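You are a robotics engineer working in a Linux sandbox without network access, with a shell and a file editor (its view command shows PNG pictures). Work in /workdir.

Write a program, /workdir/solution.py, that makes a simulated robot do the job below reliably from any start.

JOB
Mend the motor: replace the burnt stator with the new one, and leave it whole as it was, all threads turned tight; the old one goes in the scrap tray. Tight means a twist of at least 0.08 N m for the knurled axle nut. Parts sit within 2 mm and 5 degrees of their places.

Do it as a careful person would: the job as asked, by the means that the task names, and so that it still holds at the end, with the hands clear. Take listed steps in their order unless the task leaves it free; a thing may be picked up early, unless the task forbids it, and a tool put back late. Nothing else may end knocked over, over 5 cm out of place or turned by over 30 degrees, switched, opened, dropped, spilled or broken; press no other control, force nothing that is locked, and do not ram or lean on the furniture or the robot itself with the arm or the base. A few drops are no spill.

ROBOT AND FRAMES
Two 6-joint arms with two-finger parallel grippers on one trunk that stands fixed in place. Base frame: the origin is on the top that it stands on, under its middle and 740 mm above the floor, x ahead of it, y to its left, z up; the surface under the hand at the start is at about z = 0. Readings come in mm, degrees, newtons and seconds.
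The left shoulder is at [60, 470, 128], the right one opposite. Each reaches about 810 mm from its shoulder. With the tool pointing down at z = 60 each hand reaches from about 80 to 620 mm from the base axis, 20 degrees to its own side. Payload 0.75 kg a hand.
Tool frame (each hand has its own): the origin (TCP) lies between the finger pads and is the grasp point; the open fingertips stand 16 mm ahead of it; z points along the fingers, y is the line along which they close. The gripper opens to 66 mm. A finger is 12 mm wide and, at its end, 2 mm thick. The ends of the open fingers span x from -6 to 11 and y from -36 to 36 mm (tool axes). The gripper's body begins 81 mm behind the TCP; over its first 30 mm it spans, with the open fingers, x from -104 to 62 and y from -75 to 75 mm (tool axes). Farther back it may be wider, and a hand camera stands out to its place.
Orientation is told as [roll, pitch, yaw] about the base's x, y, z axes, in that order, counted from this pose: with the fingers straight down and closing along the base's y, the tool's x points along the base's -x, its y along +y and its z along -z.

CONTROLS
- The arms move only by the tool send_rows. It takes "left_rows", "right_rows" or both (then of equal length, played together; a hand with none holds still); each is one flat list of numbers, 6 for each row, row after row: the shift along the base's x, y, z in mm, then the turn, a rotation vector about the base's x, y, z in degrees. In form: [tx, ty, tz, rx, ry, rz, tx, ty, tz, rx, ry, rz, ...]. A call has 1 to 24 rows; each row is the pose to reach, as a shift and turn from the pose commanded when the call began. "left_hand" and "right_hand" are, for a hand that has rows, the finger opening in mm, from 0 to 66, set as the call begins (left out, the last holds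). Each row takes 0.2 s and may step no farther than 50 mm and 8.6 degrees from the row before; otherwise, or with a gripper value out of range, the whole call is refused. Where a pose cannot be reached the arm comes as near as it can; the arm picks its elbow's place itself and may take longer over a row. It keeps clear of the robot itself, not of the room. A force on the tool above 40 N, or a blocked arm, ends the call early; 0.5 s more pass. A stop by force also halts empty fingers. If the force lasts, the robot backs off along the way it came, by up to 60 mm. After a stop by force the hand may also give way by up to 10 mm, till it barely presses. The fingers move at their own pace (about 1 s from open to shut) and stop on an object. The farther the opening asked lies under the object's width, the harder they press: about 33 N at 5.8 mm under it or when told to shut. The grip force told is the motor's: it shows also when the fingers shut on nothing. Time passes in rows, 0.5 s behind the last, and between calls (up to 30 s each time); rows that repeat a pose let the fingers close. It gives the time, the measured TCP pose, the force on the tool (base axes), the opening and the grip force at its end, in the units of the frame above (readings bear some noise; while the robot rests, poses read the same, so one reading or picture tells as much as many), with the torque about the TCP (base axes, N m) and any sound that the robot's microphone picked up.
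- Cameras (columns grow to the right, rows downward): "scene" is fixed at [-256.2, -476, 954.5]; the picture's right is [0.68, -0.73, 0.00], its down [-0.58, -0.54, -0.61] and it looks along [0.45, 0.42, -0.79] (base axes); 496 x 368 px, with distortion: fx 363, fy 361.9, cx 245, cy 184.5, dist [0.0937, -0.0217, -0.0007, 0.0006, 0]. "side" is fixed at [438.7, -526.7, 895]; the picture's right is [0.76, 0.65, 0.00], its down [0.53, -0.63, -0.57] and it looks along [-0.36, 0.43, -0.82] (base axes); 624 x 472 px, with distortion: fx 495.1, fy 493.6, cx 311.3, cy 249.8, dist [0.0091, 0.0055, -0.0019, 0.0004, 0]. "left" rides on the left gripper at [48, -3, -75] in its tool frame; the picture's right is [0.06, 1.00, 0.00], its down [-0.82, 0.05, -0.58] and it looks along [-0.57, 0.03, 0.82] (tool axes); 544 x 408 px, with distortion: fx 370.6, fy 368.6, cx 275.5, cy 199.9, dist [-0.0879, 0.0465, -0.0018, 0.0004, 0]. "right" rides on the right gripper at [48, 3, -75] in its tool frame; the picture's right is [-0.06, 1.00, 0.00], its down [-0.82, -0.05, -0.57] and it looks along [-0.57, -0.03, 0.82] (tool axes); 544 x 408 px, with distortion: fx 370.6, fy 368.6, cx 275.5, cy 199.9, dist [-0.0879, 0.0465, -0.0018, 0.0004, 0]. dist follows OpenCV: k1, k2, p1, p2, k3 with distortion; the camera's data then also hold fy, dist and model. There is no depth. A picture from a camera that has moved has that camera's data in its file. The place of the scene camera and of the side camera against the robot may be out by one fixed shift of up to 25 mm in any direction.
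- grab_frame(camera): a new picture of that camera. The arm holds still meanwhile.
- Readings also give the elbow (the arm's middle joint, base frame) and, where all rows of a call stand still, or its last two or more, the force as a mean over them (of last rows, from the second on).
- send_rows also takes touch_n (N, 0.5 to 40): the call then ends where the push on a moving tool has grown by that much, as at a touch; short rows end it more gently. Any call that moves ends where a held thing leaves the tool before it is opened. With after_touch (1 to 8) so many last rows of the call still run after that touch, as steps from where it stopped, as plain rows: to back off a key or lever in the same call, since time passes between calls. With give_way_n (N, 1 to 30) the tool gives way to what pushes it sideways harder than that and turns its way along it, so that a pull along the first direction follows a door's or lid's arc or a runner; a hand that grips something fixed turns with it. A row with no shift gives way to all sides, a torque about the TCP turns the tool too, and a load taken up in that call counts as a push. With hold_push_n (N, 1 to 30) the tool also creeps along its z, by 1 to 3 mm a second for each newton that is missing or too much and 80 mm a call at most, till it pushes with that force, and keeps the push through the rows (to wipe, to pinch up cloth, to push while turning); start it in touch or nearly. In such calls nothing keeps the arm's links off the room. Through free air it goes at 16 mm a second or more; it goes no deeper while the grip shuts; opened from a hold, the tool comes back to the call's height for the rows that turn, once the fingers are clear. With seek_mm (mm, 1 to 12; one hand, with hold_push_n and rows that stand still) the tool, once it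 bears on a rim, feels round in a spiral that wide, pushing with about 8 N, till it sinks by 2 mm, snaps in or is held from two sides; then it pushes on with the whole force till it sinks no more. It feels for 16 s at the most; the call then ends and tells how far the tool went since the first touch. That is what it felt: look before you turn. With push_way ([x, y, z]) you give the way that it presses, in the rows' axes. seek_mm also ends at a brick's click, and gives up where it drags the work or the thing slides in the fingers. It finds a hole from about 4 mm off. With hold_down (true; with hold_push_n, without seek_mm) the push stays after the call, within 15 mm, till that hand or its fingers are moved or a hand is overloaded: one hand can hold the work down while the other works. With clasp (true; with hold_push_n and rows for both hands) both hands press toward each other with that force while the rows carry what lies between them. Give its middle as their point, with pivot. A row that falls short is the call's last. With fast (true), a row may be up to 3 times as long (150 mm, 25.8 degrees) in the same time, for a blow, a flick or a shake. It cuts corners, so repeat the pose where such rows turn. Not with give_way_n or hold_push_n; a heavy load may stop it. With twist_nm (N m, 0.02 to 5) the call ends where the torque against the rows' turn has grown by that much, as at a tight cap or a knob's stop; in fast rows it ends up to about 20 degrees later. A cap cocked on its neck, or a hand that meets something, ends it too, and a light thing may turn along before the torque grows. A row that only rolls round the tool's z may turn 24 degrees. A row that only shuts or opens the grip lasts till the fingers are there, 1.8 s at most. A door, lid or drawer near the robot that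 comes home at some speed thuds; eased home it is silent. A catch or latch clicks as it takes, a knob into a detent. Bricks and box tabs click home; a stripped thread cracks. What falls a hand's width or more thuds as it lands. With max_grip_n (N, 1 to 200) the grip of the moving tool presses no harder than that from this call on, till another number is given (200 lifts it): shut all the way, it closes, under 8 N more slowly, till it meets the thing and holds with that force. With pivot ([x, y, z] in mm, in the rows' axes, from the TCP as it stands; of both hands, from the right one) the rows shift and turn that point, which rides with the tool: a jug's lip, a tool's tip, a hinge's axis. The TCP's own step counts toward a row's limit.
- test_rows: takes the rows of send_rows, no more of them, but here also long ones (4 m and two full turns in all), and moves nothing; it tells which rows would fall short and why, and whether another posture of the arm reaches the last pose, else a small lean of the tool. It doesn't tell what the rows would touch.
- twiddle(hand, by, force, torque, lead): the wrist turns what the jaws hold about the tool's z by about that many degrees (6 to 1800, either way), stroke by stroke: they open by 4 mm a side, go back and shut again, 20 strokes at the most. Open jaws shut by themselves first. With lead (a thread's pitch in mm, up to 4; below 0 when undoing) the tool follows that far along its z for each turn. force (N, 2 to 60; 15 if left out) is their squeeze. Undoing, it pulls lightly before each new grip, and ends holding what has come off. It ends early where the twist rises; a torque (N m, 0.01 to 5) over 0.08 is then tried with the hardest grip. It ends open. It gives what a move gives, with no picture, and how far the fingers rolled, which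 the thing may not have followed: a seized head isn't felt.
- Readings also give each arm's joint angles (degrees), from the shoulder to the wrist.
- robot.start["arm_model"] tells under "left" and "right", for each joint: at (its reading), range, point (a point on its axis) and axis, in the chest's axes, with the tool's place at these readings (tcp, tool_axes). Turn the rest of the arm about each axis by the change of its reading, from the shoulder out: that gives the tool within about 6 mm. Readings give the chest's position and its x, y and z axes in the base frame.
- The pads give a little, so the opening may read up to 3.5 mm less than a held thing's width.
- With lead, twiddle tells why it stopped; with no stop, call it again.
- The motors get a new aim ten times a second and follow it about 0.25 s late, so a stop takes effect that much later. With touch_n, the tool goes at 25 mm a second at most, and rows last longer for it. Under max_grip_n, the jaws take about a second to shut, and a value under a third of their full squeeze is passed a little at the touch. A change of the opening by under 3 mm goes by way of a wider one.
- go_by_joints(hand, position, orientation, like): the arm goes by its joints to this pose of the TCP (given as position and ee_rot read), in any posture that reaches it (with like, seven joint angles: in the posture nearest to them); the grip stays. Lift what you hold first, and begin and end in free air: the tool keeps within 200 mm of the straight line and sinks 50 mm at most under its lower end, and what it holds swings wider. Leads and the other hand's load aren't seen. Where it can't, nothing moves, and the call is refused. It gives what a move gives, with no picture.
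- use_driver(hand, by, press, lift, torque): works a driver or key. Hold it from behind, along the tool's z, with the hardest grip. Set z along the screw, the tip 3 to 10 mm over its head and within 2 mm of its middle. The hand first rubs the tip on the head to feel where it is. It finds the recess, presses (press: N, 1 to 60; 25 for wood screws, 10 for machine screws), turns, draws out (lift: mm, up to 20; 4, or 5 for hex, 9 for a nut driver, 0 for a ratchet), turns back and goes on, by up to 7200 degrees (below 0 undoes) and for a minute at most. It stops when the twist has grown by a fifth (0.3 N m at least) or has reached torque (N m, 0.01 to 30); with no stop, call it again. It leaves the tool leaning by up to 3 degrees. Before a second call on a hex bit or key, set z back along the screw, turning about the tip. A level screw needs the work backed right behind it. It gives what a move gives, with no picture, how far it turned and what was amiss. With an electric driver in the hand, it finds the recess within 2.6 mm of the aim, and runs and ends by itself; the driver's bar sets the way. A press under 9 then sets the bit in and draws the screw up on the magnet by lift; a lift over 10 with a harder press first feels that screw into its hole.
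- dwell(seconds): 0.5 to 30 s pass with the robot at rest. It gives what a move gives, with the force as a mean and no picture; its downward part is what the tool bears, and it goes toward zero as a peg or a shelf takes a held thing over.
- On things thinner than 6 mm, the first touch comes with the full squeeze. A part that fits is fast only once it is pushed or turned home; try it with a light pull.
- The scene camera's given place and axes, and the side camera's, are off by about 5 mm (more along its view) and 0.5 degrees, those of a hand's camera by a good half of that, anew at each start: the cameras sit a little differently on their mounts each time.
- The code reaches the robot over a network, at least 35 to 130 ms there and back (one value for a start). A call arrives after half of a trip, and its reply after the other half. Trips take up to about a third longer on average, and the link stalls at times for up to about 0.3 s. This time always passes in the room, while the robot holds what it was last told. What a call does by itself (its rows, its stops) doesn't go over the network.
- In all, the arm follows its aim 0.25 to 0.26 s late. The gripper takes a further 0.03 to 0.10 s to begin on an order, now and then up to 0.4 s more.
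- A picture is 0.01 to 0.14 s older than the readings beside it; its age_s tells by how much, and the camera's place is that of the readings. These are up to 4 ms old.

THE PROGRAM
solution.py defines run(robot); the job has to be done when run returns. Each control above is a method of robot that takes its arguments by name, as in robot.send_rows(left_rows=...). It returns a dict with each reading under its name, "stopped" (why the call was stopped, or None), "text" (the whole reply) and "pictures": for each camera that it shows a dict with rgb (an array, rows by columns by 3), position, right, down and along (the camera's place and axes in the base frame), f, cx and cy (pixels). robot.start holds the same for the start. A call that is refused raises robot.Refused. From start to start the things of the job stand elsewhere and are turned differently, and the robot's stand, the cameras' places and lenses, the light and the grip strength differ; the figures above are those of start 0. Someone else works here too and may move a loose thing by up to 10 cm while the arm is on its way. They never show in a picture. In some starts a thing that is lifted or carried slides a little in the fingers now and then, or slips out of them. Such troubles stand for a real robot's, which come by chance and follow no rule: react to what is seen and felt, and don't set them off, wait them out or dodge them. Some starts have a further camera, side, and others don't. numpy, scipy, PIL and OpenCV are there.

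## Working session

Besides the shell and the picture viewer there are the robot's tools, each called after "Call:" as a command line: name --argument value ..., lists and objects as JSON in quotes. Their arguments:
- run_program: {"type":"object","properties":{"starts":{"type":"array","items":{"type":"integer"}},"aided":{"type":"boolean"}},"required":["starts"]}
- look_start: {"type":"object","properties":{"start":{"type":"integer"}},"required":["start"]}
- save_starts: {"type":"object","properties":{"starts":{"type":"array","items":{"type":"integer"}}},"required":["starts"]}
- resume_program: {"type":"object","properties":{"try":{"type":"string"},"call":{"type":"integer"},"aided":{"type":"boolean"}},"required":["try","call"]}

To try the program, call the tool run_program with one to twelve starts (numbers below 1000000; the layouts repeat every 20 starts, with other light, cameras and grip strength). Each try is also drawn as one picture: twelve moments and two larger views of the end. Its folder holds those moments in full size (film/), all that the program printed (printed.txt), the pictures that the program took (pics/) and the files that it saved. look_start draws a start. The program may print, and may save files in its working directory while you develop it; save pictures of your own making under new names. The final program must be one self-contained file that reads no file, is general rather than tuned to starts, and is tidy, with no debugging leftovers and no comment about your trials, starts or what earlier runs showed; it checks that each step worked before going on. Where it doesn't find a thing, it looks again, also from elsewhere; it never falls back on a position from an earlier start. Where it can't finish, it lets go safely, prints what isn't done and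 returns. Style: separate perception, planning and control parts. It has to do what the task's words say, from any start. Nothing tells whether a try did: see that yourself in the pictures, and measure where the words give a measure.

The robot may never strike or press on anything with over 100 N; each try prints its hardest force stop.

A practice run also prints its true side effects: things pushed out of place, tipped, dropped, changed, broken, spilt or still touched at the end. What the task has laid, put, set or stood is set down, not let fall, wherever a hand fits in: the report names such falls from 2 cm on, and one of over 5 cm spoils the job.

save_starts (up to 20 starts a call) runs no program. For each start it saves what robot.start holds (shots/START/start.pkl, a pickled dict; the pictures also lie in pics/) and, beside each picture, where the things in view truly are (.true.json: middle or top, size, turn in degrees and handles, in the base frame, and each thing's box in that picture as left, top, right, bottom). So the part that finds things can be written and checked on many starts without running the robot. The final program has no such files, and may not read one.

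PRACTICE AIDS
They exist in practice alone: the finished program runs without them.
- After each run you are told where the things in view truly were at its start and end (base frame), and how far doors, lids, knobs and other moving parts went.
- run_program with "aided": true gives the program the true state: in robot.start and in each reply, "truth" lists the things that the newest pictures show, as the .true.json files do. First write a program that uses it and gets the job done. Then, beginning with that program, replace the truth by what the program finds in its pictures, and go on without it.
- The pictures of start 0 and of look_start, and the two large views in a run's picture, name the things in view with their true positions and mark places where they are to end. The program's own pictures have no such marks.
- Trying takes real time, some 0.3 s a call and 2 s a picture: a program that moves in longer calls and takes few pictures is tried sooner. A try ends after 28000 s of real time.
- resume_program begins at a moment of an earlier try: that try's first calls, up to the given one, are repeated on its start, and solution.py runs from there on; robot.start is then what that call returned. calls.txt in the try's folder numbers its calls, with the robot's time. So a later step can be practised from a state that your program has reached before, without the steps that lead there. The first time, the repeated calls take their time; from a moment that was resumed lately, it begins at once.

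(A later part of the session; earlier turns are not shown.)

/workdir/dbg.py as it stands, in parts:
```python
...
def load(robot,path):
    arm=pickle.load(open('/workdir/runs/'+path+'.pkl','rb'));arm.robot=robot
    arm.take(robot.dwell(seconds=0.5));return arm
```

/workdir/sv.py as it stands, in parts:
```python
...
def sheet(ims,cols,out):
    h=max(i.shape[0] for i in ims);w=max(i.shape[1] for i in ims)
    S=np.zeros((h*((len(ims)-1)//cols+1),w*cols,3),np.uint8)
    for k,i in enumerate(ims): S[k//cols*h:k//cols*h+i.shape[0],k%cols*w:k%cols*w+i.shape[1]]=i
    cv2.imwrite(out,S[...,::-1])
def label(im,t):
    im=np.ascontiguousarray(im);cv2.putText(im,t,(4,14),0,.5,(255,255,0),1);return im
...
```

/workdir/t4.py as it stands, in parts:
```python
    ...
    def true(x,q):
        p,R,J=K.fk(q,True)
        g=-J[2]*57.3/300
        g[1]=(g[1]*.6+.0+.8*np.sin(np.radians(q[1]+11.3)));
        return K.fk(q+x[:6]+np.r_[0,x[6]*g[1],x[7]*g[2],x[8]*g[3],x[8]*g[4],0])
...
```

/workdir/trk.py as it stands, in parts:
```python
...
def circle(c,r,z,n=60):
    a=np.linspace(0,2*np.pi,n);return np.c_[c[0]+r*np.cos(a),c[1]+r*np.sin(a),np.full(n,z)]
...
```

```bash
cd /workdir && cat src/b_view.py
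```

```text
# =============================================================================
# Perception: pictures and edges
# =============================================================================

class View:
    """A picture with its lens and the pose of its camera."""

    def __init__(self, picture, gain=1.0):
        self.rgb = np.asarray(picture["rgb"], np.float32) * np.float32(gain)
        self.height, self.width = self.rgb.shape[:2]
        self.K = np.array([[picture["f"], 0, picture["cx"]],
                           [0, picture.get("fy", picture["f"]), picture["cy"]], [0, 0, 1.0]])
        self.dist = np.array(picture.get("dist", np.zeros(5)), float)
        axes = np.array([picture["right"], picture["down"], picture["along"]], float).T
        self.pose = Pose(picture["position"], nearest_rotation(axes))
        self.blocked = np.zeros((self.height, self.width), bool)

    def project(self, points, pose=None):
        pose = pose or self.pose
        c = (np.asarray(points, float) - pose.p) @ pose.R
        depth = np.maximum(c[..., 2], 1.0)
        x, y = c[..., 0] / depth, c[..., 1] / depth
        r = np.minimum(x * x + y * y, 1.5)
        k1, k2, p1, p2, k3 = self.dist
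        g = 1 + r * (k1 + r * (k2 + r * k3))
        u = x * g + 2 * p1 * x * y + p2 * (r + 2 * x * x)
        v = y * g + 2 * p2 * x * y + p1 * (r + 2 * y * y)
        return np.stack([self.K[0, 0] * u + self.K[0, 2], self.K[1, 1] * v + self.K[1, 2]], -1)

    def rays(self, pixels):
        flat = cv2.undistortPoints(np.array(pixels, float).reshape(-1, 1, 2), self.K, self.dist)[:, 0]
        return np.c_[flat, np.ones(len(flat))] @ self.pose.R.T

    def on_level(self, pixels, z):
        rays = self.rays(pixels)
        return self.pose.p + rays * ((z - self.pose.p[2]) / np.minimum(rays[:, 2], -0.05))[:, None]

    def colours(self, pixels):
        where = [pixels[..., 1], pixels[..., 0]]
        return np.stack([map_coordinates(self.rgb[..., k], where, order=1, mode="nearest")
                         for k in range(3)], -1)

    def shows(self, pixels, margin=2):
        """Which pixels lie in the picture and are not behind the fingers."""
        u, v = np.round(pixels[..., 0]).astype(int), np.round(pixels[..., 1]).astype(int)
        inside = (u >= margin) & (u < self.width - margin) & (v >= margin) & (v < self.height - margin)
        return inside & ~self.blocked[np.clip(v, 0, self.height - 1), np.clip(u, 0, self.width - 1)]


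def greenness(c):
    return (c[..., 1] - (c[..., 0] + c[..., 2]) / 2) / (c.mean(-1) + 10)


def gain_of(picture):
    """Colour gains that give the green mat in this picture its standard colour."""
    rgb = np.asarray(picture["rgb"], np.float32)
    mat = rgb[greenness(rgb) > 0.12]
    return np.array([118, 147, 122]) / np.median(mat, 0) if len(mat) > 2000 else np.ones(3)


def line_normals(view, points, along, outward, pose=None):
    """Pixels of points on model lines, and the lines' outward normals in the picture."""
    pixels = view.project(points, pose)
    tangent = unit(view.project(points + along * 0.5, pose) - pixels)
    normals = np.c_[tangent[:, 1], -tangent[:, 0]]
    side = ((view.project(points + outward * 0.5, pose) - pixels) * normals).sum(1)
    return pixels, normals * np.where(side < 0, -1, 1)[:, None]


def find_edges(view, pixels, normals, reach, judge, gap=3):
    """Search along each normal for the strongest edge that judge(inner, outer) accepts.

    judge gets the colours at gap pixels on either side, and gives the colour
    direction in which the edge rises outward (zero to reject it).
    Returns which searches found an edge, and its place to a fraction of a pixel.
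    """
    pad = 2 * gap
    steps = np.arange(-2 * reach - pad - 1, 2 * reach + pad + 2) / 2
    grid = pixels[:, None] + normals[:, None] * steps[None, :, None]
    sideways = np.c_[normals[:, 1], -normals[:, 0]][:, None]
    colours = sum(view.colours(grid + sideways * k) for k in (-0.8, 0, 0.8)) / 3
    n = len(steps)
    direction = judge(colours[:, :n - 2 * pad], colours[:, 2 * pad:])
    visible = view.shows(grid)
    direction = direction * (visible[:, :n - 2 * pad] & visible[:, 2 * pad:])[..., None]
    slope = np.zeros_like(colours)
    slope[:, 2:-2] = colours[:, 4:] - colours[:, :-4]
    before, here, after = ((slope[:, pad + k:n - pad + k] * direction).sum(-1) for k in (-1, 0, 1))
    nearness = 1 - 0.5 * (steps[pad:n - pad] / (reach + 1)) ** 2
    best = np.argmax(here * nearness * ((here >= before) & (here >= after)), 1)
    a, b, c = (x[np.arange(len(pixels)), best] for x in (before, here, after))
    offset = steps[pad + best] + 0.25 * np.clip((a - c) / np.minimum(a - 2 * b + c, -1e-6), -1, 1)
    return (b > 5) & (b >= a) & (b >= c), pixels + normals * offset[:, None]


def robust_fit(residuals, x, prior, scale, noise):
    """Least squares that ignore outliers, with a prior about zero (its inverse covariance).

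    scale is the residual that counts as an outlier, noise the one to be expected.
    """
    for _ in range(4):
        r, J = jacobian(residuals, x)
        weight = 1 / (1 + (r / scale) ** 2) ** 2 / noise ** 2
        information = J.T @ (J * weight[:, None]) + prior
        x = x - np.linalg.solve(information, J.T @ (weight * r) + prior @ x)
    return x, np.linalg.inv(information), residuals(x)


def prior_of(*spreads):
    return np.diag(1 / np.array(spreads, float) ** 2)


# =============================================================================
# Perception: the hand's own fingers
# =============================================================================

TIP_Z = 16.2                 # the fingertips, along the tool's z
TIP_X = (7.4, -2.2)          # their two corners, along the tool's x
TIP = np.array([2.5, 0.0, TIP_Z])    # the point between them


def finger_lines(opening):
    """Points on the fingers' outline in the tool's frame, with tangents and outward ways."""
    rows = []
    for side in (-1, 1):
        y = opening / 2 - 0.19
        for x in np.linspace(TIP_X[0] - 1.4, TIP_X[1] + 1.4, 12):
            rows.append([[x, side * y, TIP_Z], [1, 0, 0], [0, -side, 0]])
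        for s in np.linspace(1.5, 14, 16):
            rows.append([[TIP_X[0] + 0.209 * s, side * (y + 2.53 + 0.422 * s), TIP_Z - s],
                         [0.209, side * 0.422, -1], [1, 0, 0]])
        for s in np.linspace(1.5, 25, 16):
            rows.append([[TIP_X[1] - 0.353 * s, side * (y + 0.099 * s), TIP_Z - s],
                         [-0.353, side * 0.099, -1], [0, -side, 0]])
    return np.array(rows, float).transpose(1, 0, 2)


def finger_edge(inner, outer):
    return ((inner.mean(-1) < 65) & (outer.mean(-1) > inner.mean(-1) + 35))[..., None] * np.full(3, 1 / 3)


def fit_mount(shots, nominal):
    """The camera's true pose in the tool's frame, from the fingers' outline; None if unclear.

    shots is a list of (view, opening).
    """
    x = np.zeros(3)
    for reach in (40, 20, 8, 3, 3):
        parts, support = [], 0
        for view, opening in shots:
            lines = finger_lines(opening)
            pixels, normals = line_normals(view, *lines, pose=nominal.moved(x))
            found, edges = find_edges(view, pixels, normals, reach, finger_edge, gap=4)
            parts.append((view, lines[0], edges, normals, found))
            support = support + found
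        if np.count_nonzero(support) < 30:
            return None

        def residuals(shift):
            return np.concatenate([((view.project(points, nominal.moved(shift)) - edges) * normals).sum(1)[found]
                                   for view, points, edges, normals, found in parts])
        x, covariance, r = robust_fit(residuals, x, prior_of(5, 5, 5), max(reach / 2.5, 0.6), 0.5)
    clear = np.count_nonzero(support) >= 70 and np.mean(np.abs(r) < 0.8) > 0.7
    return nominal.moved(x) if clear else None


def finger_shadow(view, tool, opening):
    """The part of a hand camera's picture that the fingers may hide."""
    mask = np.zeros(view.blocked.shape, np.uint8)
    for side in (-1, 1):
        y = opening / 2 - 0.3
        near, far = TIP_X
        corners = [[far, y, TIP_Z], [near, y, TIP_Z], [near, y + 2.6, TIP_Z],
                   [near + 0.22 * 45, y + 2.6 + 0.42 * 45, TIP_Z - 45]]
        low = [far - 0.353 * 50, y + 0.099 * 50, TIP_Z - 50]
        outline = view.project(tool.apply(np.array(corners + [low]) * [1, side, 1]))
        edge = view.width if outline[3, 0] > outline[1, 0] else 0
        rim = [[edge, outline[3, 1] - 25], [edge, view.height], [outline[4, 0], view.height]]
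        cv2.fillPoly(mask, [np.round(np.r_[outline[:4], rim, outline[4:]]).astype(np.int32)], 1)
    return cv2.dilate(mask, np.ones((3, 3), np.uint8)) > 0


# =============================================================================
# Perception: the stand, and where the hand truly is
# =============================================================================

PLATE = (85.0, 55.0, 6.0)    # half length, half width and thickness of the stand's plate


def plate_lines(eye):
    """Points on the plate's outline as seen from eye (stand frame), with tangents and normals."""
    rows = []
    for axis in (0, 1):
        for side in (-1, 1):
            outward, along = np.eye(3)[axis] * side, np.eye(3)[1 - axis]
            z = 0.5 if eye @ outward > PLATE[axis] else PLATE[2] - 0.5
            for s in np.arange(4 - PLATE[1 - axis], PLATE[1 - axis] - 3.9, 2.0):
                rows.append([outward * PLATE[axis] + along * s + UP * z, along, outward])
    return np.array(rows).transpose(1, 0, 2)


def plate_edge(inner, outer):
    mat, plate = greenness(outer), greenness(inner)
    return ((mat > 0.10) & (plate < 0.08) & (mat - plate > 0.08))[..., None] * np.array([0, 1.0, 0])


class Calibration:
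    """Kalman filter for the errors of one arm's readings and the place of the stand."""

    OFFSETS, SAG, STAND = slice(0, 6), slice(6, 8), slice(8, 11)
    HAND, CAMERA, REST = slice(11, 14), slice(14, 16), slice(16, 22)
    # Spreads of: the joints' offsets, the sag of shoulder and elbow, the stand's x, y and yaw,
    # the fingers' shift from the wrist's axis, the camera's tilt on its mount, and a small
    # remainder in the tool's pose that is forgotten as the arm travels.
    SPREAD = np.array([0.7, 2, 2, 2, 2, 2, 1, 1, 20, 20, 3, 0.6, 0.4, 0.7, 0.35, 0.35,
                       0.6, 0.6, 0.8, 0.17, 0.17, 0.2])

    def __init__(self, chain):
        self.chain = chain
        self.mount = None
        self.state = np.zeros(len(self.SPREAD))
        self.covariance = np.diag(self.SPREAD ** 2)
        self.last_q = None

    def stand(self, state=None):
        x, y, yaw = (self.state if state is None else state)[self.STAND]
        return upright([x, y, 0], yaw)

    def tool(self, q, state=None):
        """The tool's true pose at these joint readings."""
        state = self.state if state is None else state
        lever = -np.degrees(self.chain.solve(q)[1][2]) / 300
        sag = np.r_[0, state[self.SAG] * lever[1:3], 0, 0, 0]
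        return self.chain.forward(q + state[self.OFFSETS] + sag).nudged(state[self.REST]) @ Pose(state[self.HAND])

    def eye(self, state=None):
        """The camera's pose in the tool's frame. A tilt leaves the fingertips where they are seen."""
        tilt = turn(np.r_[(self.state if state is None else state)[self.CAMERA], 0])
        return Pose(TIP - tilt @ TIP, tilt) @ self.mount

    def travel(self, q):
        if self.last_q is not None:
            keep = np.exp(-np.linalg.norm(q - self.last_q) / 60 - 0.01)
            fade = np.ones(len(self.state))
            fade[self.REST] = keep
            self.state = self.state * fade
            self.covariance = self.covariance * np.outer(fade, fade) + np.diag(self.SPREAD ** 2 * (1 - fade ** 2))
        self.last_q = q

    def observe(self, view, q):
        """Correct the state by the plate's outline in a hand camera's view.

        Returns on how many points the outline was seen.
        """
        def camera(state):
            return self.stand(state).inverse() @ self.tool(q, state) @ self.eye(state)

        guess = camera(self.state)
        _, H = jacobian(lambda state: guess.step_to(camera(state)), self.state)
        prior = np.linalg.inv(H @ self.covariance @ H.T)
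        spread = np.sqrt(np.linalg.inv(prior).diagonal().max())
        x, seen = np.zeros(6), False
        for reach in (24, 14, 8, 4, 2) if spread > 4 else (7, 4, 2):
            view.pose = guess.nudged(x)
            lines = plate_lines(view.pose.p)
            pixels, normals = line_normals(view, *lines)
            found, edges = find_edges(view, pixels, normals, reach, plate_edge, gap=4)
            if found.sum() < 15:
                break

            def residuals(step):
                return ((view.project(lines[0], guess.nudged(step)) - edges) * normals).sum(1)[found]
            x, posterior, r = robust_fit(residuals, x, prior, max(reach / 2.5, 0.7), 0.6)
        else:
            seen = np.mean(np.abs(r) < 0.6) > 0.6
        if seen:
            gain = self.covariance @ H.T @ prior
            self.state = self.state + gain @ x
            self.covariance = self.covariance - gain @ (np.linalg.inv(prior) - posterior) @ gain.T
        view.pose = self.tool(q) @ self.eye()
        return int(found.sum()) if seen else 0
```

```bash
cd /workdir && cat src/c_parts.py src/e_arm.py dbg.py
```

```text
# =============================================================================
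# Perception: the motor's parts
# =============================================================================

def is_mat(c):
    return greenness(c) > 0.10


def is_red(c):
    return (c[..., 0] > 1.7 * c[..., 1] + 6) & (c[..., 0] > 1.7 * c[..., 2] + 6) & (c[..., 1] < 1.35 * c[..., 2] + 6)


def is_purple(c):
    return (c[..., 2] > 1.35 * c[..., 1] + 5) & (c[..., 0] > 0.95 * c[..., 1])


def is_copper(c):
    return (c[..., 0] > 1.25 * c[..., 1] + 4) & (c[..., 1] > 1.2 * c[..., 2] + 2)


def is_pale(c):
    return (greenness(c) < 0.07) & (c.min(-1) > 0.75 * c.max(-1)) & (c.mean(-1) > 75)


def is_soot(c):
    return (c.max(-1) < 55) & (c.min(-1) > 0.6 * c.max(-1) - 4)


class Part:
    """A part as a turned shape about its own z, with the origin in the middle of its underside.

    profile: (radius, height) of the circles that make up its outline.
    rings: (radius, height, way) of circles on its top; way is 1 where the part's colour
        lies inside the circle, -1 where it lies outside, and 0 where any edge will do.
    seat: the height of its underside in the whole motor.
    hold: how far above its underside the fingertips go.
    """

    def __init__(self, name, colour, seat, hold, profile, rings=(), plain=True, blade=None):
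        self.name, self.colour, self.seat, self.hold = name, colour, seat, hold
        self.profile, self.rings, self.plain, self.blade = np.array(profile, float), rings, plain, blade
        self.radius, self.height = self.profile.max(0)

    def edges(self, view, pose):
        """Points of the part that show as edges, their normals in the picture, and
        whether the part's own colour must lie on their inner side."""
        around = np.array([heading(a) for a in np.arange(0, 360, 5)])
        skin = np.concatenate([around * r + UP * z for r, z in self.profile])
        ways = around[:, :2]
        points = [skin[np.argmax(view.project(pose.apply(skin)) @ ways.T, 0)]]
        normals, tinted = [ways], [np.full(len(ways), self.plain)]
        lines = [(around * r + UP * z, np.cross(UP, around), around * (way or 1), way != 0)
                 for r, z, way in self.rings]
        if self.blade is not None:
            clear = np.abs(points[0][:, 1]) > 0.7 * self.radius
            points, normals, tinted = [points[0][clear]], [ways[clear]], [tinted[0][clear]]
            lines += [line + (False,) for line in self.blade_lines()]
        for where, along, outward, tint in lines:
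            points.append(where)
            normals.append(line_normals(view, pose.apply(where), along @ pose.R.T, outward @ pose.R.T)[1])
            tinted.append(np.full(len(where), tint))
        return np.concatenate(points), np.concatenate(normals), np.concatenate(tinted)

    def blade_lines(self):
        reach = np.r_[np.arange(11, 50, 1.5), np.arange(50, 108, 4)]
        for column in (1, 3):
            line = np.c_[reach, np.interp(reach, *self.blade.T[[0, column]]), np.interp(reach, *self.blade.T[[0, column + 1]])]
            for flip in ([1, 1, 1], [-1, -1, 1]):
                yield line * flip, unit(np.gradient(line, axis=0)) * flip, np.sign(line * [0, 1, 0]) * flip

    def judge(self, tinted):
        def direction(inner, outer):
            change = outer - inner
            shape = (-1,) + (1,) * (change.ndim - 2)
            good = np.where(tinted.reshape(shape), self.colour(inner) & ~self.colour(outer),
                            np.linalg.norm(change, axis=-1) > 9)
            return unit(change) * good[..., None]
        return direction


# A blade's two edges: distance from the hub's axis, then side and height of each.
BLADE = np.array([[10, 4.5, 7, -4.5, 3], [20, 7, 8, -7, 2], [30, 9.5, 8, -9.5, 2], [40, 11, 8, -11, 2], [55, 12, 8, -12, 2],
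                  [70, 11, 7, -11, 3], [85, 9, 7, -9, 3], [100, 6, 6, -6, 4], [110, 3, 6, -3, 4]], float)

BURNT = Part("burnt stator", is_soot, 66, 6, [(15.5, 0), (15.5, 16), (14, 19)])
STATOR = Part("new stator", is_copper, 66, 6, [(15.5, 0), (15.5, 16)], [(14, 18, 1), (8.4, 18.5, -1)], plain=False)
BELL = Part("bell", is_purple, 67, 9, [(19, 0), (19, 20), (17.5, 23)], [(8, 26, -1)])
PROPELLER = Part("propeller", is_pale, 93, 2, [(8, 0), (8, 10)], [(8, 10, 0), (2.7, 10, 0)], plain=False, blade=BLADE)
BEARING = Part("thrust bearing", is_red, 103, 2, [(8.8, 0), (8.8, 8)], [(6, 8, -1)])
NUT = Part("axle nut", is_pale, 111, 3, [(8.8, 0), (8.8, 12), (7.6, 15), (6.4, 19), (4.4, 22.4), (1.5, 24.8)], plain=False)


def best_shift(view, part, pose, reach):
    """The shift of the part's picture, up to reach pixels, that puts most of its edges on edges."""
    points, normals, tinted = part.edges(view, pose)
    steps = np.arange(-reach, reach + 0.1, 1.5)
    shifts = np.stack(np.meshgrid(steps, steps), -1).reshape(-1, 2)
    pixels = view.project(pose.apply(points))[:, None] + shifts
    inner, outer = (view.colours(pixels + normals[:, None] * k) for k in (-2, 2))
    strength = np.minimum(((outer - inner) * part.judge(tinted)(inner, outer)).sum(-1) / 30, 1)
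    return shifts[np.argmax((strength * view.shows(pixels)).sum(0))]


def fit_part(view, part, guess, spread, search=6.0):
    """Fit a part's pose to its edges in a view, from a guess up to search mm off.

    spread is how far each of the pose's six numbers may stray.
    Returns the pose, the share of its visible edges that were found, and their count.
    """
    spread = np.maximum(np.array(spread, float), 1e-3)
    middle = guess.apply(UP * part.height / 2)
    depth = (middle - view.pose.p) @ view.pose.R[:, 2]
    shift = best_shift(view, part, guess, search * view.K[0, 0] / depth)
    pixel, J = jacobian(lambda step: view.project(middle + step), np.zeros(3))
    x = np.r_[spread[:3] * np.linalg.pinv(J * spread[:3]).dot(shift), 0, 0, 0]
    centre = Pose(UP * part.height / 2)

    def pose_at(step):
        return (guess @ centre).nudged(step) @ centre.inverse()

    for reach in (6, 4, 3, 2):
        pose = pose_at(x)
        points, normals, tinted = part.edges(view, pose)
        pixels = view.project(pose.apply(points))
        found, edges = find_edges(view, pixels, normals, reach, part.judge(tinted), gap=2)
        if found.sum() < 12:
            return guess, 0.0, 0

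        def residuals(step):
            return ((view.project(pose_at(step).apply(points)) - edges) * normals).sum(1)[found]
        x, _, r = robust_fit(residuals, x, prior_of(*spread), max(reach / 2.2, 1.0), 1.0)
    good = np.count_nonzero(np.abs(r) < 1.0)
    return pose_at(x), good / max(np.count_nonzero(view.shows(pixels, 6)), 1), good


# =============================================================================
# Control: one arm
# =============================================================================

CALLS = []


class Arm:
    """Moves the tool to true poses, making up for the joints' friction.

    A joint follows its command only once that lies at the edge of a dead band.
    slack is where in the band each command is believed to lie.
    """

    BAND = np.array([0.3, 2.2, 1.0, 0.45, 0.35, 0.65])

    def __init__(self, robot, side):
        self.robot, self.side = robot, side
        start = robot.start
        chest = Pose(start["chest position"], np.array(start["chest axes"], float).T)
        self.chain = Chain(start["arm_model"][side], chest)
        self.calibration = Calibration(self.chain)
        self.gain = gain_of(start["pictures"][side])
        self.band = self.BAND.copy()
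        self.slack = np.zeros(6)
        self.take(start)
        self.command = pointing_down(self.reading.p, 0)
        self.aim = self.chain.inverse(self.command, self.q)

    def take(self, reply):
        """Take in the readings of a reply."""
        side = self.side
        self.reply = reply
        self.reading = Pose(reply[side + "_position"], tool_axes(*reply[side + "_ee_rot"]))
        coarse = np.array(reply[side + "_joint angles"], float)[Chain.JOINTS]
        fine = self.chain.inverse(self.reading, coarse)
        self.q = coarse if fine is None or np.abs(fine - coarse).max() > 2 else fine
        self.opening = reply[side + "_grip_width"]
        self.force = np.array(reply[side + "_force"], float)
        self.stopped = reply.get("stopped")

    @property
    def tool(self):
        return self.calibration.tool(self.q)

    def joints_for(self, goal, near=None):
        q = self.chain.inverse(goal, self.q if near is None else near, self.calibration.tool)
        if q is None or np.any(q < self.chain.range[:, 0] + 1) or np.any(q > self.chain.range[:, 1] - 1):
            return None
        return q

    def play(self, path, opening=None, relax=0.0, **options):
        """Send one call that takes the joints through the angles in path."""
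        slack, last = self.slack.copy(), self.q
        sag = self.aim - self.q - slack
        rows = []
        for q in path:
            moving = np.abs(q - last) > 0.02
            slack = np.where(moving, np.sign(q - last) * self.band / 2, slack * (1 - relax))
            last = np.where(moving, q, last)
            rows.append(self.command.step_to(self.chain.forward(q + slack + sag)))
        options[self.side + "_rows"] = [float(x) for x in np.ravel(rows)]
        if opening is not None:
            options[self.side + "_hand"] = float(opening)
        self.take(self.robot.send_rows(**options))
        self.trail = path[-1] + slack - self.q
        self.aim = self.q if self.stopped else path[-1] + slack + sag
        self.command = self.chain.forward(self.aim)
        CALLS.append((self.reply["time_s"], self.aim, self.q, self.force, self.reply[self.side + "_torque"], self.opening, bool(self.stopped)))
        self.slack = np.zeros(6) if self.stopped else np.clip(self.trail, -self.band / 2, self.band / 2)

    def move(self, goal, stride=18.0, **options):
        """Go straight toward a pose, stride mm a row. False if the move was stopped."""
        start = self.tool
        step = start.step_to(goal)
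        count = int(max(np.linalg.norm(step[:3]) / stride, np.linalg.norm(step[3:]) / 5)) + 1
        path, q = [], self.q
        for k in range(count):
            q = self.joints_for(start.nudged(step * (k + 1) / count), q)
            if q is None:
                raise Trouble("a pose is out of reach")
            path.append(q)
        for k in range(0, count, 24):
            self.play(path[k:k + 24], **options)
            if self.stopped:
                return False
        return True

    def settle(self, goal, across=0.4, along=1.0, lean=0.6, tries=12):
        """Creep up to a pose until it is within the tolerances, moving few joints."""
        tolerance = np.array([across, across, along, lean, lean, 1.5 * lean])
        for k in range(tries):
            error = self.tool.step_to(goal) / tolerance
            if np.abs(error).max() <= 1:
                return k + 1
            J = self.chain.solve(self.q)[1] / tolerance[:, None]
            best = None
            for choice in range(1, 64):
                free = np.array([choice >> i & 1 for i in range(6)], bool)
                step = np.zeros(6)
                step[free] = np.linalg.lstsq(J[:, free], error, rcond=None)[0]
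                reversal = free & (step * self.slack < 0)
                cost = (np.sum((error - J @ step) ** 2) + free @ [0.05, 0.4, 0.3, 0.05, 0.05, 0.02]
                        + reversal @ [0.02, 0.6, 0.2, 0.02, 0.02, 0.0])
                if best is None or cost < best[0]:
                    best = cost, step
            self.play([self.q + best[1]], relax=0.6)
        return 0

    def grip(self, opening, **options):
        """Set the fingers, and wait until they are there."""
        rows = 3 + int(abs(opening - self.opening) / 11)
        self.play([self.q] * rows, opening, **options)

    def look(self):
        """A picture of the hand's camera, with the camera's true pose."""
        reply = self.robot.grab_frame(camera=self.side)
        view = View(reply["pictures"][self.side], self.gain)
        calibration = self.calibration
        calibration.travel(self.q)
        view.pose = self.tool @ calibration.eye()
        view.blocked = finger_shadow(view, self.tool, self.opening)
        view.seen = calibration.observe(view, self.q)
        return view
import pickle, numpy as np, lib
from lib import *
np.set_printoptions(linewidth=200,suppress=True,precision=2)
LOG=[];PAD_X=2.5
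def truth(robot): return {t['name']:t for t in robot.start['truth']}
def snap(arm,tag,view=None):
    v=view or arm.look()
    LOG.append(dict(tag=tag,view=v,q=arm.q,tool=arm.tool,opening=arm.opening,stand=arm.calibration.stand(),mount=arm.calibration.eye(),truth=arm.reply.get('truth')))
    return v
def save():
    for l in LOG:
        if 'view' in l: l['view'].rgb=np.clip(l['view'].rgb,0,255).astype(np.uint8)
    pickle.dump(LOG,open('log.pkl','wb'));pickle.dump(lib.CALLS,open('calls.pkl','wb'))
def boot(robot):
    T=truth(robot);arm=Arm(robot,'right');C=arm.calibration
    m=np.array(T['knurled axle nut']['centre'])*[1,1,0]
    C.state[8:11]=m[0],m[1],90
    shots=[]
    for p,yaw in(([230,-280,300],70),([220,-200,200],90),(m+[30,-140,200],90)):
        arm.move(pointing_down(p,yaw))
        v=View(robot.grab_frame(camera='right')['pictures']['right']);shots.append((v,arm.opening))
    C.mount=fit_mount(shots,arm.reading.inverse()@v.pose);print('mount',C.mount.p)
    for p,yaw in(([0,-140,150],90),([60,-110,170],120),([0,-110,230],90),([0,-30,200],90)):
        arm.move(pointing_down(C.stand().p+p,yaw));v=snap(arm,'survey');print(v.seen,C.state,arm.reading.step_to(arm.tool))
    return arm
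class D:
    def __init__(s,robot,arm): s.robot=robot;s.arm=arm;s.C=arm.calibration
    def at(s,tip,px=PAD_X,xy=None,yaw=90):
        P=pointing_down([0,0,0],yaw);c=s.C.stand().p if xy is None else np.r_[xy,0]
        P.p=c+UP*tip-P.R@[px,0,TIP_Z];return P
    def rep(s,tag,tr=True,px=PAD_X):
        arm=s.arm;t=arm.tool;r=arm.reply
        print(tag,'t',r['time_s'],'tip',t.apply([px,0,TIP_Z])-s.C.stand().p,'rot',pointing_down(t.p,t.yaw+180).step_to(t)[3:5],'yaw %.1f'%wrap(t.yaw+180),'w',arm.opening,r['right_grip_force'],'F',arm.force,'T',r['right_torque'],'trail',getattr(arm,'trail',None),arm.stopped or '', r['text'].split('1.0]]')[-1].replace('\n',' | '))
        if tr and s.T: print('     ',[(x['name'][:9],x['centre'],x['yaw'],x['tilt']) for x in s.T if 'centre' in x and x['name'] not in('ruler','leaflet','duct tape','scrap tray') and (tr is True or tr in x['name'])])
    T=None
    def snap(s,tag):
        g=s.robot.grab_frame
        def g2(**k):
            r=g(**k);s.T=r.get('truth');return r
        class W: grab_frame=staticmethod(g2)
        s.arm.robot=W;v=s.arm.look();s.arm.robot=s.robot;snap(s.arm,tag,v);LOG[-1]['truth']=s.T;return v
    def go(s,g,tol=.6,stride=8):
        s.arm.move(g,stride=stride);return s.arm.settle(g,across=tol)
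    def roll(s,by,opening=None,wait=0,rate=20,**kw):
        arm=s.arm;n=int(abs(by)/rate)+1
        arm.play([arm.q]*wait+[arm.q+np.eye(6)[5]*by*(k+1)/n for k in range(n)],opening,**kw)
def keep(arm,name):
    r=arm.robot;arm.robot=None;rep=arm.reply;arm.reply=None
    pickle.dump(arm,open(name+'.pkl','wb'));arm.robot=r;arm.reply=rep
    print('KEPT',name,rep['time_s'])
def load(robot,path):
    arm=pickle.load(open('/workdir/runs/'+path+'.pkl','rb'));arm.robot=robot
    arm.take(robot.dwell(seconds=0.5));return arm
```

```bash
cd /workdir && cat ov.py sv.py build.sh; cat solution.py; ls runs; ls shots/0 shots/0/*; cat shots/0/pics/*scene*.true.json | head -80
```

```text
import sys; sys.path.insert(0,'/workdir')
import pickle,numpy as np,lib,cv2,copy
from lib import *
from sv import sheet,label
np.set_printoptions(linewidth=200,suppress=True,precision=2)
def overlay(v,part,pose,text='',S=300,half=None):
    c=v.project(pose.apply(UP*part.height/2));d=np.linalg.norm(pose.p-v.pose.p)
    half=half or (part.radius+(14 if part.blade is not None else 7))*370/d;k=S/2/half
    M=np.array([[k,0,S/2-k*c[0]],[0,k,S/2-k*c[1]]])
    im=cv2.warpAffine(np.clip(255*(np.clip(v.rgb,0,255)/255)**.75,0,255).astype(np.uint8),M,(S,S),flags=cv2.INTER_CUBIC)
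    P,n,t=part.edges(v,pose);px=v.project(pose.apply(P));f,e=find_edges(v,px,n,2,part.judge(t),gap=2);sh=v.shows(px)
    ok=f&(np.abs(((px-e)*n).sum(1))<1)
    for p,o,s in zip(px,ok,sh):
        cv2.circle(im,tuple(((p-c)*k*16+S/2*16).astype(int).tolist()),14,(0,255,255) if o else (255,0,0) if s else (90,90,90),-1,cv2.LINE_AA,4)
    return label(im,text)
KEY={'new':STATOR,'purple':BELL,'long':PROPELLER,'red':BEARING,'knurl':NUT,'burnt':BURNT}
def truth_pose(l,key):
    t=[x for x in l['truth'] or [] if x['name'].startswith(key) and 'centre' in x]
    if not t: return None
    t=t[0];return upright(np.array(t['centre'])-UP*KEY[key].height/2+(l['stand'].p-[108,-20,0]),t['yaw'])
def load11():
    L=pickle.load(open('/workdir/all11.pkl','rb'))
    for l in L: l['view'].rgb=l['view'].rgb.astype(np.float32)
    return L
if __name__=='__main__':
    L=load11();ims=[]
    for key in('new','purple','long','red','knurl'):
        for tag in('above','at','held','aim'):
            l=[x for x in L if x['run']=='010' and x['tag']==key+' '+tag][0];g=truth_pose(l,key)
            p,share,n=fit_part(l['view'],KEY[key],g,[3,3,1.5,.5,.5,3*(key=='long')])
            print(key,tag,g.step_to(p),'%.2f'%share,n);ims.append(overlay(l['view'],KEY[key],p,l['tag']))
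    sheet(ims,4,'v/a.png')
import sys,pickle,cv2,numpy as np,re
sys.path.insert(0,'/workdir')
import lib
def sheet(ims,cols,out):
    h=max(i.shape[0] for i in ims);w=max(i.shape[1] for i in ims)
    S=np.zeros((h*((len(ims)-1)//cols+1),w*cols,3),np.uint8)
    for k,i in enumerate(ims): S[k//cols*h:k//cols*h+i.shape[0],k%cols*w:k%cols*w+i.shape[1]]=i
    cv2.imwrite(out,S[...,::-1])
def label(im,t):
    im=np.ascontiguousarray(im);cv2.putText(im,t,(4,14),0,.5,(255,255,0),1);return im
if __name__=='__main__':
    run,pat,cols,sc=sys.argv[1:5];sc=float(sc)
    crop=[int(x) for x in sys.argv[5].split(',')] if len(sys.argv)>5 else None
    L=pickle.load(open('runs/'+run+'/log.pkl','rb'));ims=[]
    for k,l in enumerate(L):
        if re.search(pat,'%d:%s'%(k,l['tag'])):
            im=l['view'].rgb.astype(np.uint8)
            if crop: im=im[crop[1]:crop[3],crop[0]:crop[2]]
            ims.append(label(cv2.resize(im,None,fx=sc,fy=sc,interpolation=cv2.INTER_CUBIC if sc>1 else cv2.INTER_AREA),'%d %s'%(k,l['tag'])))
    sheet(ims,int(cols),'v/a.png')
cd /workdir; cat src/*.py > lib.py; python3 -c "import lib"
import sys,time; sys.path.insert(0,'/workdir')
from dbg import *
def run(robot):
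    whole=robot.start['time_s']>700
    arm=load(robot,'012_start11/end' if whole else '008_start11/end');C=arm.calibration;d=D(robot,arm)
    def orbit(tag,xy=None,tips=(143,)):
        arm.grip(66)
        for tip in tips:
          for yaw in(10,50,90,130,170):
            arm.move(d.at(tip,xy=xy,yaw=yaw));d.snap(tag)
        arm.move(d.at(tip,xy=xy))
    def park(tag,xy,tip,opening,yaw=90):
        arm.move(d.at(170,xy=xy,yaw=yaw));d.snap(tag+' held')
        d.go(d.at(tip+4,xy=xy,yaw=yaw),1.5)
        arm.move(d.at(tip-1.5,xy=xy,yaw=yaw),stride=2)
        arm.grip(opening);arm.move(d.at(tip+30,xy=xy,yaw=yaw),stride=8)
        if tag!='burnt': orbit(tag+' table',xy,(35,))
        arm.move(d.at(170,xy=xy,yaw=yaw))
    def take(tag,tip,opening):
        arm.move(d.at(160));orbit(tag+' axle',tips=(128,) )
        arm.grip(opening)
        d.go(d.at(tip));d.snap(tag+' axle')
        arm.grip(0,max_grip_n=200);d.snap(tag+' grip');d.rep(tag+' grip',tag)
        arm.move(d.at(tip+50),stride=3)
        arm.move(d.at(170))
    if whole:
        arm.move(arm.tool.moved(UP*35),stride=6);orbit('knurl axle',tips=(143,190));save();return
    park('knurl',(0,-280),126.5-116.8,30)
    take('red',104.5,30);park('red',(230,-100),1.5,30)
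    take('long',94.5,36);park('long',(260,-290),1.5,36)
    take('purple',76,52);park('purple',(180,-260),9,52)
    take('burnt',72,45);park('burnt',(73,-202),10,45)
    arm.move(d.at(170,xy=(198,-161)));orbit('new table',(198,-161),(40,));arm.move(d.at(170,xy=(198,-161)))
    arm.move(d.at(160));orbit('bare',tips=(128,));keep(arm,'k')
    save()
002_start14
003_start11
003_start14
004_start14
005_start14
005_start2
006_start14
007_start11
008_start11
009_start11
010_start11
011_start11
012_start11
013_start11
014_start11
shots/0/start.pkl

shots/0:
pics
start.pkl

shots/0/pics:
000_left.json
000_left.png
000_left.true.json
000_right.json
000_right.png
000_right.true.json
000_scene.json
000_scene.png
000_scene.true.json
000_side.json
000_side.png
000_side.true.json
{"time_s": 0.0, "things": [{"name": "new stator", "centre": [68.0, -278.0, 10.0], "size": [31.0, 31.0, 19.0], "yaw": 81.0, "tilt": 0, "foot_top_z": [0.0, 19.0], "box": [263, 278, 275, 291]}, {"name": "purple motor bell", "centre": [108.0, -20.0, 80.0], "size": [38.0, 38.0, 26.0], "yaw": -90.0, "tilt": 0, "foot_top_z": [67.0, 93.0], "box": [204, 200, 218, 215]}, {"name": "long white propeller", "centre": [108.0, -20.0, 98.0], "size": [228.0, 24.0, 10.0], "yaw": -90.0, "tilt": 0, "foot_top_z": [93.0, 103.0], "box": [184, 181, 240, 227]}, {"name": "red thrust bearing", "centre": [108.0, -20.0, 107.0], "size": [18.0, 18.0, 8.0], "yaw": -90.0, "tilt": 0, "foot_top_z": [103.0, 111.0]}, {"name": "knurled axle nut", "centre": [108.0, -20.0, 124.0], "size": [18.0, 18.0, 24.0], "yaw": -90.0, "tilt": 0, "foot_top_z": [111.0, 136.0], "box": [207, 195, 214, 203]}, {"name": "scrap tray", "top": [199.0, -360.0, 4.0], "size": [106.0, 76.0], "yaw": -73.0}, {"name": "scrap tray", "centre": [199.0, -360.0, 12.0], "size": [120.0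, 90.0, 24.0], "yaw": -73.0, "tilt": 0, "foot_top_z": [0.0, 24.0], "box": [296, 248, 345, 294]}, {"name": "duct tape", "centre": [483.0, 410.0, 24.0], "size": [115.0, 115.0, 48.0], "yaw": -60.0, "tilt": 0, "foot_top_z": [0.0, 48.0], "box": [189, 82, 220, 110]}, {"name": "ruler", "centre": [513.0, -430.0, 2.0], "size": [312.0, 34.0, 3.0], "yaw": -84.0, "tilt": 0, "foot_top_z": [0.0, 3.0], "box": [351, 189, 457, 249]}, {"name": "leaflet", "centre": [403.0, -42.0, 133.0], "size": [420.0, 193.0, 265.0], "yaw": -93.0, "tilt": 0, "foot_top_z": [0.0, 265.0], "box": [217, 70, 358, 225]}]}
```

View /workdir/start0/pics/000_side.png

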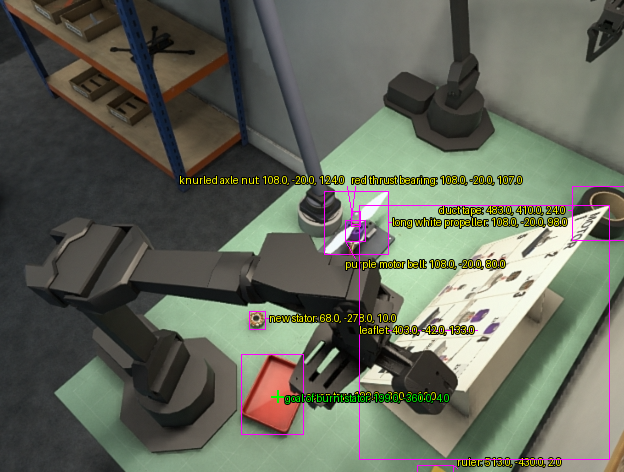

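View /workdir/start0/pics/000_scene.png

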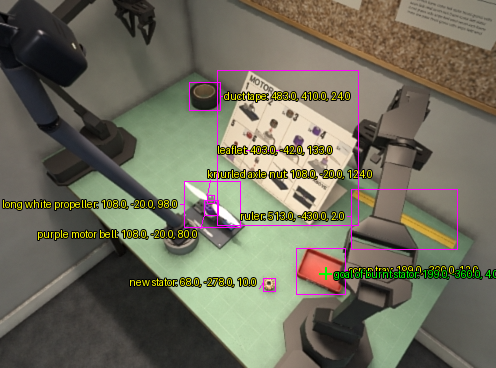

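```bash
cd /workdir && cat > lay.py <<'E'
import json,glob,pickle,numpy as np,cv2
from sv import sheet,label
ims=[]
for s in range(20):
    T={}
    for f in glob.glob(f'shots/{s}/pics/*.true.json'):
        for t in json.load(open(f))['things']:
            if 'centre' in t: T[t['name']]=t
    st=pickle.load(open(f'shots/{s}/start.pkl','rb'))
    k=0.36;im=np.full((300,420,3),40,np.uint8)
    P=lambda p:(int(210-p[1]*k),int(245-p[0]*k))
    for n,t in T.items():
        c=np.array(t['centre'][:2]);a=np.radians(t['yaw']);u=np.array([np.cos(a),np.sin(a)]);v=np.array([-u[1],u[0]])
        pts=[P(c+u*t['size'][0]/2*i+v*t['size'][1]/2*j) for i,j in((1,1),(1,-1),(-1,-1),(-1,1))]
        col={'new':(255,160,0),'scr':(255,0,0),'lea':(255,255,255),'lon':(200,200,255),'pur':(200,0,255)}.get(n[:3],(120,120,120))
        cv2.polylines(im,[np.array(pts)],True,col,1)
    cv2.circle(im,P([0,0]),int(48*k),(0,255,255),1)
    for y in(-470,470):cv2.circle(im,P([60,y]),int(100*k),(0,255,255),1)
    for sd in('left','right'):cv2.circle(im,P(st[sd+'_position']),3,(0,255,0),-1)
    ims.append(label(im,'%d %s z%d,%d'%(s,'side' if 'side' in st['pictures'] else '',st['left_position'][2],st['right_position'][2])))
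    print(s,[(n[:8],t['centre'][:2],t['size'][2]) for n,t in T.items() if n[:3] not in('pur','lon','red','knu')])
sheet(ims,4,'v/a.png')
E
python3 lay.py
```

```text
0 [('new stat', [68.0, -278.0], 19.0), ('scrap tr', [199.0, -360.0], 24.0), ('duct tap', [483.0, 410.0], 48.0), ('ruler', [513.0, -430.0], 3.0), ('leaflet', [403.0, -42.0], 265.0)]
1 [('new stat', [75.0, -188.0], 19.0), ('duct tap', [483.0, 410.0], 48.0), ('scrap tr', [169.0, -174.0], 24.0), ('leaflet', [408.0, -33.0], 265.0), ('ruler', [513.0, -430.0], 3.0)]
2 [('new stat', [201.0, -100.0], 19.0), ('duct tap', [483.0, 460.0], 48.0), ('ruler', [513.0, -380.0], 3.0), ('leaflet', [384.0, 96.0], 265.0), ('scrap tr', [65.0, -165.0], 24.0)]
3 [('new stat', [138.0, -145.0], 19.0), ('duct tap', [533.0, 460.0], 48.0), ('scrap tr', [247.0, -308.0], 24.0), ('ruler', [563.0, -380.0], 3.0)]
4 [('new stat', [197.0, -103.0], 19.0), ('duct tap', [533.0, 460.0], 48.0), ('scrap tr', [179.0, -254.0], 24.0), ('ruler', [563.0, -380.0], 3.0), ('leaflet', [387.0, 87.0], 265.0)]
5 [('new stat', [40.0, -192.0], 19.0), ('duct tap', [533.0, 460.0], 48.0), ('scrap tr', [188.0, -180.0], 24.0)]
6 [('new stat', [171.0, -188.0], 19.0), ('duct tap', [533.0, 410.0], 48.0), ('scrap tr', [183.0, -320.0], 24.0), ('ruler', [563.0, -430.0], 3.0)]
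7 [('new stat', [173.0, -133.0], 19.0), ('scrap tr', [145.0, -246.0], 24.0), ('duct tap', [533.0, 410.0], 48.0), ('leaflet', [385.0, -28.0], 265.0)]
8 [('new stat', [127.0, -93.0], 19.0), ('scrap tr', [144.0, -330.0], 24.0), ('duct tap', [533.0, 460.0], 48.0), ('ruler', [563.0, -380.0], 3.0)]
9 [('new stat', [219.0, -99.0], 19.0), ('duct tap', [533.0, 460.0], 48.0), ('leaflet', [377.0, -69.0], 265.0), ('scrap tr', [132.0, -189.0], 24.0), ('ruler', [563.0, -380.0], 3.0)]
10 [('new stat', [277.0, 12.0], 19.0), ('burnt st', [158.0, 30.0], 19.0), ('leaflet', [430.0, 83.0], 265.0), ('scrap tr', [195.0, -175.0], 24.0), ('ruler', [563.0, -380.0], 3.0)]
11 [('new stat', [195.0, -160.0], 19.0), ('duct tap', [483.0, 410.0], 48.0), ('ruler', [513.0, -430.0], 3.0), ('scrap tr', [73.0, -202.0], 24.0)]
12 [('new stat', [87.0, -179.0], 19.0), ('burnt st', [158.0, 30.0], 19.0), ('duct tap', [533.0, 460.0], 48.0), ('scrap tr', [223.0, -194.0], 24.0), ('leaflet', [408.0, 115.0], 265.0)]
13 [('new stat', [113.0, -200.0], 19.0), ('burnt st', [158.0, 30.0], 19.0), ('scrap tr', [225.0, -221.0], 24.0), ('duct tap', [533.0, 460.0], 48.0), ('ruler', [563.0, -380.0], 3.0)]
14 [('new stat', [197.0, -117.0], 19.0), ('scrap tr', [140.0, -248.0], 24.0), ('duct tap', [533.0, 460.0], 48.0), ('ruler', [563.0, -380.0], 3.0), ('leaflet', [419.0, 30.0], 265.0)]
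15 [('new stat', [112.0, -179.0], 19.0), ('duct tap', [533.0, 460.0], 48.0), ('ruler', [563.0, -380.0], 3.0), ('scrap tr', [237.0, -193.0], 24.0), ('leaflet', [391.0, 121.0], 265.0)]
16 [('new stat', [137.0, -117.0], 19.0), ('duct tap', [483.0, 460.0], 48.0), ('ruler', [513.0, -380.0], 3.0), ('scrap tr', [285.0, -250.0], 24.0), ('leaflet', [364.0, 89.0], 265.0)]
17 [('new stat', [190.0, -70.0], 19.0), ('duct tap', [483.0, 460.0], 48.0), ('scrap tr', [136.0, -252.0], 24.0)]
18 [('new stat', [0.0, -155.0], 19.0), ('duct tap', [533.0, 460.0], 48.0), ('scrap tr', [149.0, -175.0], 24.0), ('ruler', [563.0, -380.0], 3.0), ('leaflet', [368.0, 66.0], 265.0)]
19 [('new stat', [106.0, -262.0], 19.0), ('scrap tr', [201.0, -313.0], 24.0), ('duct tap', [533.0, 410.0], 48.0)]
```

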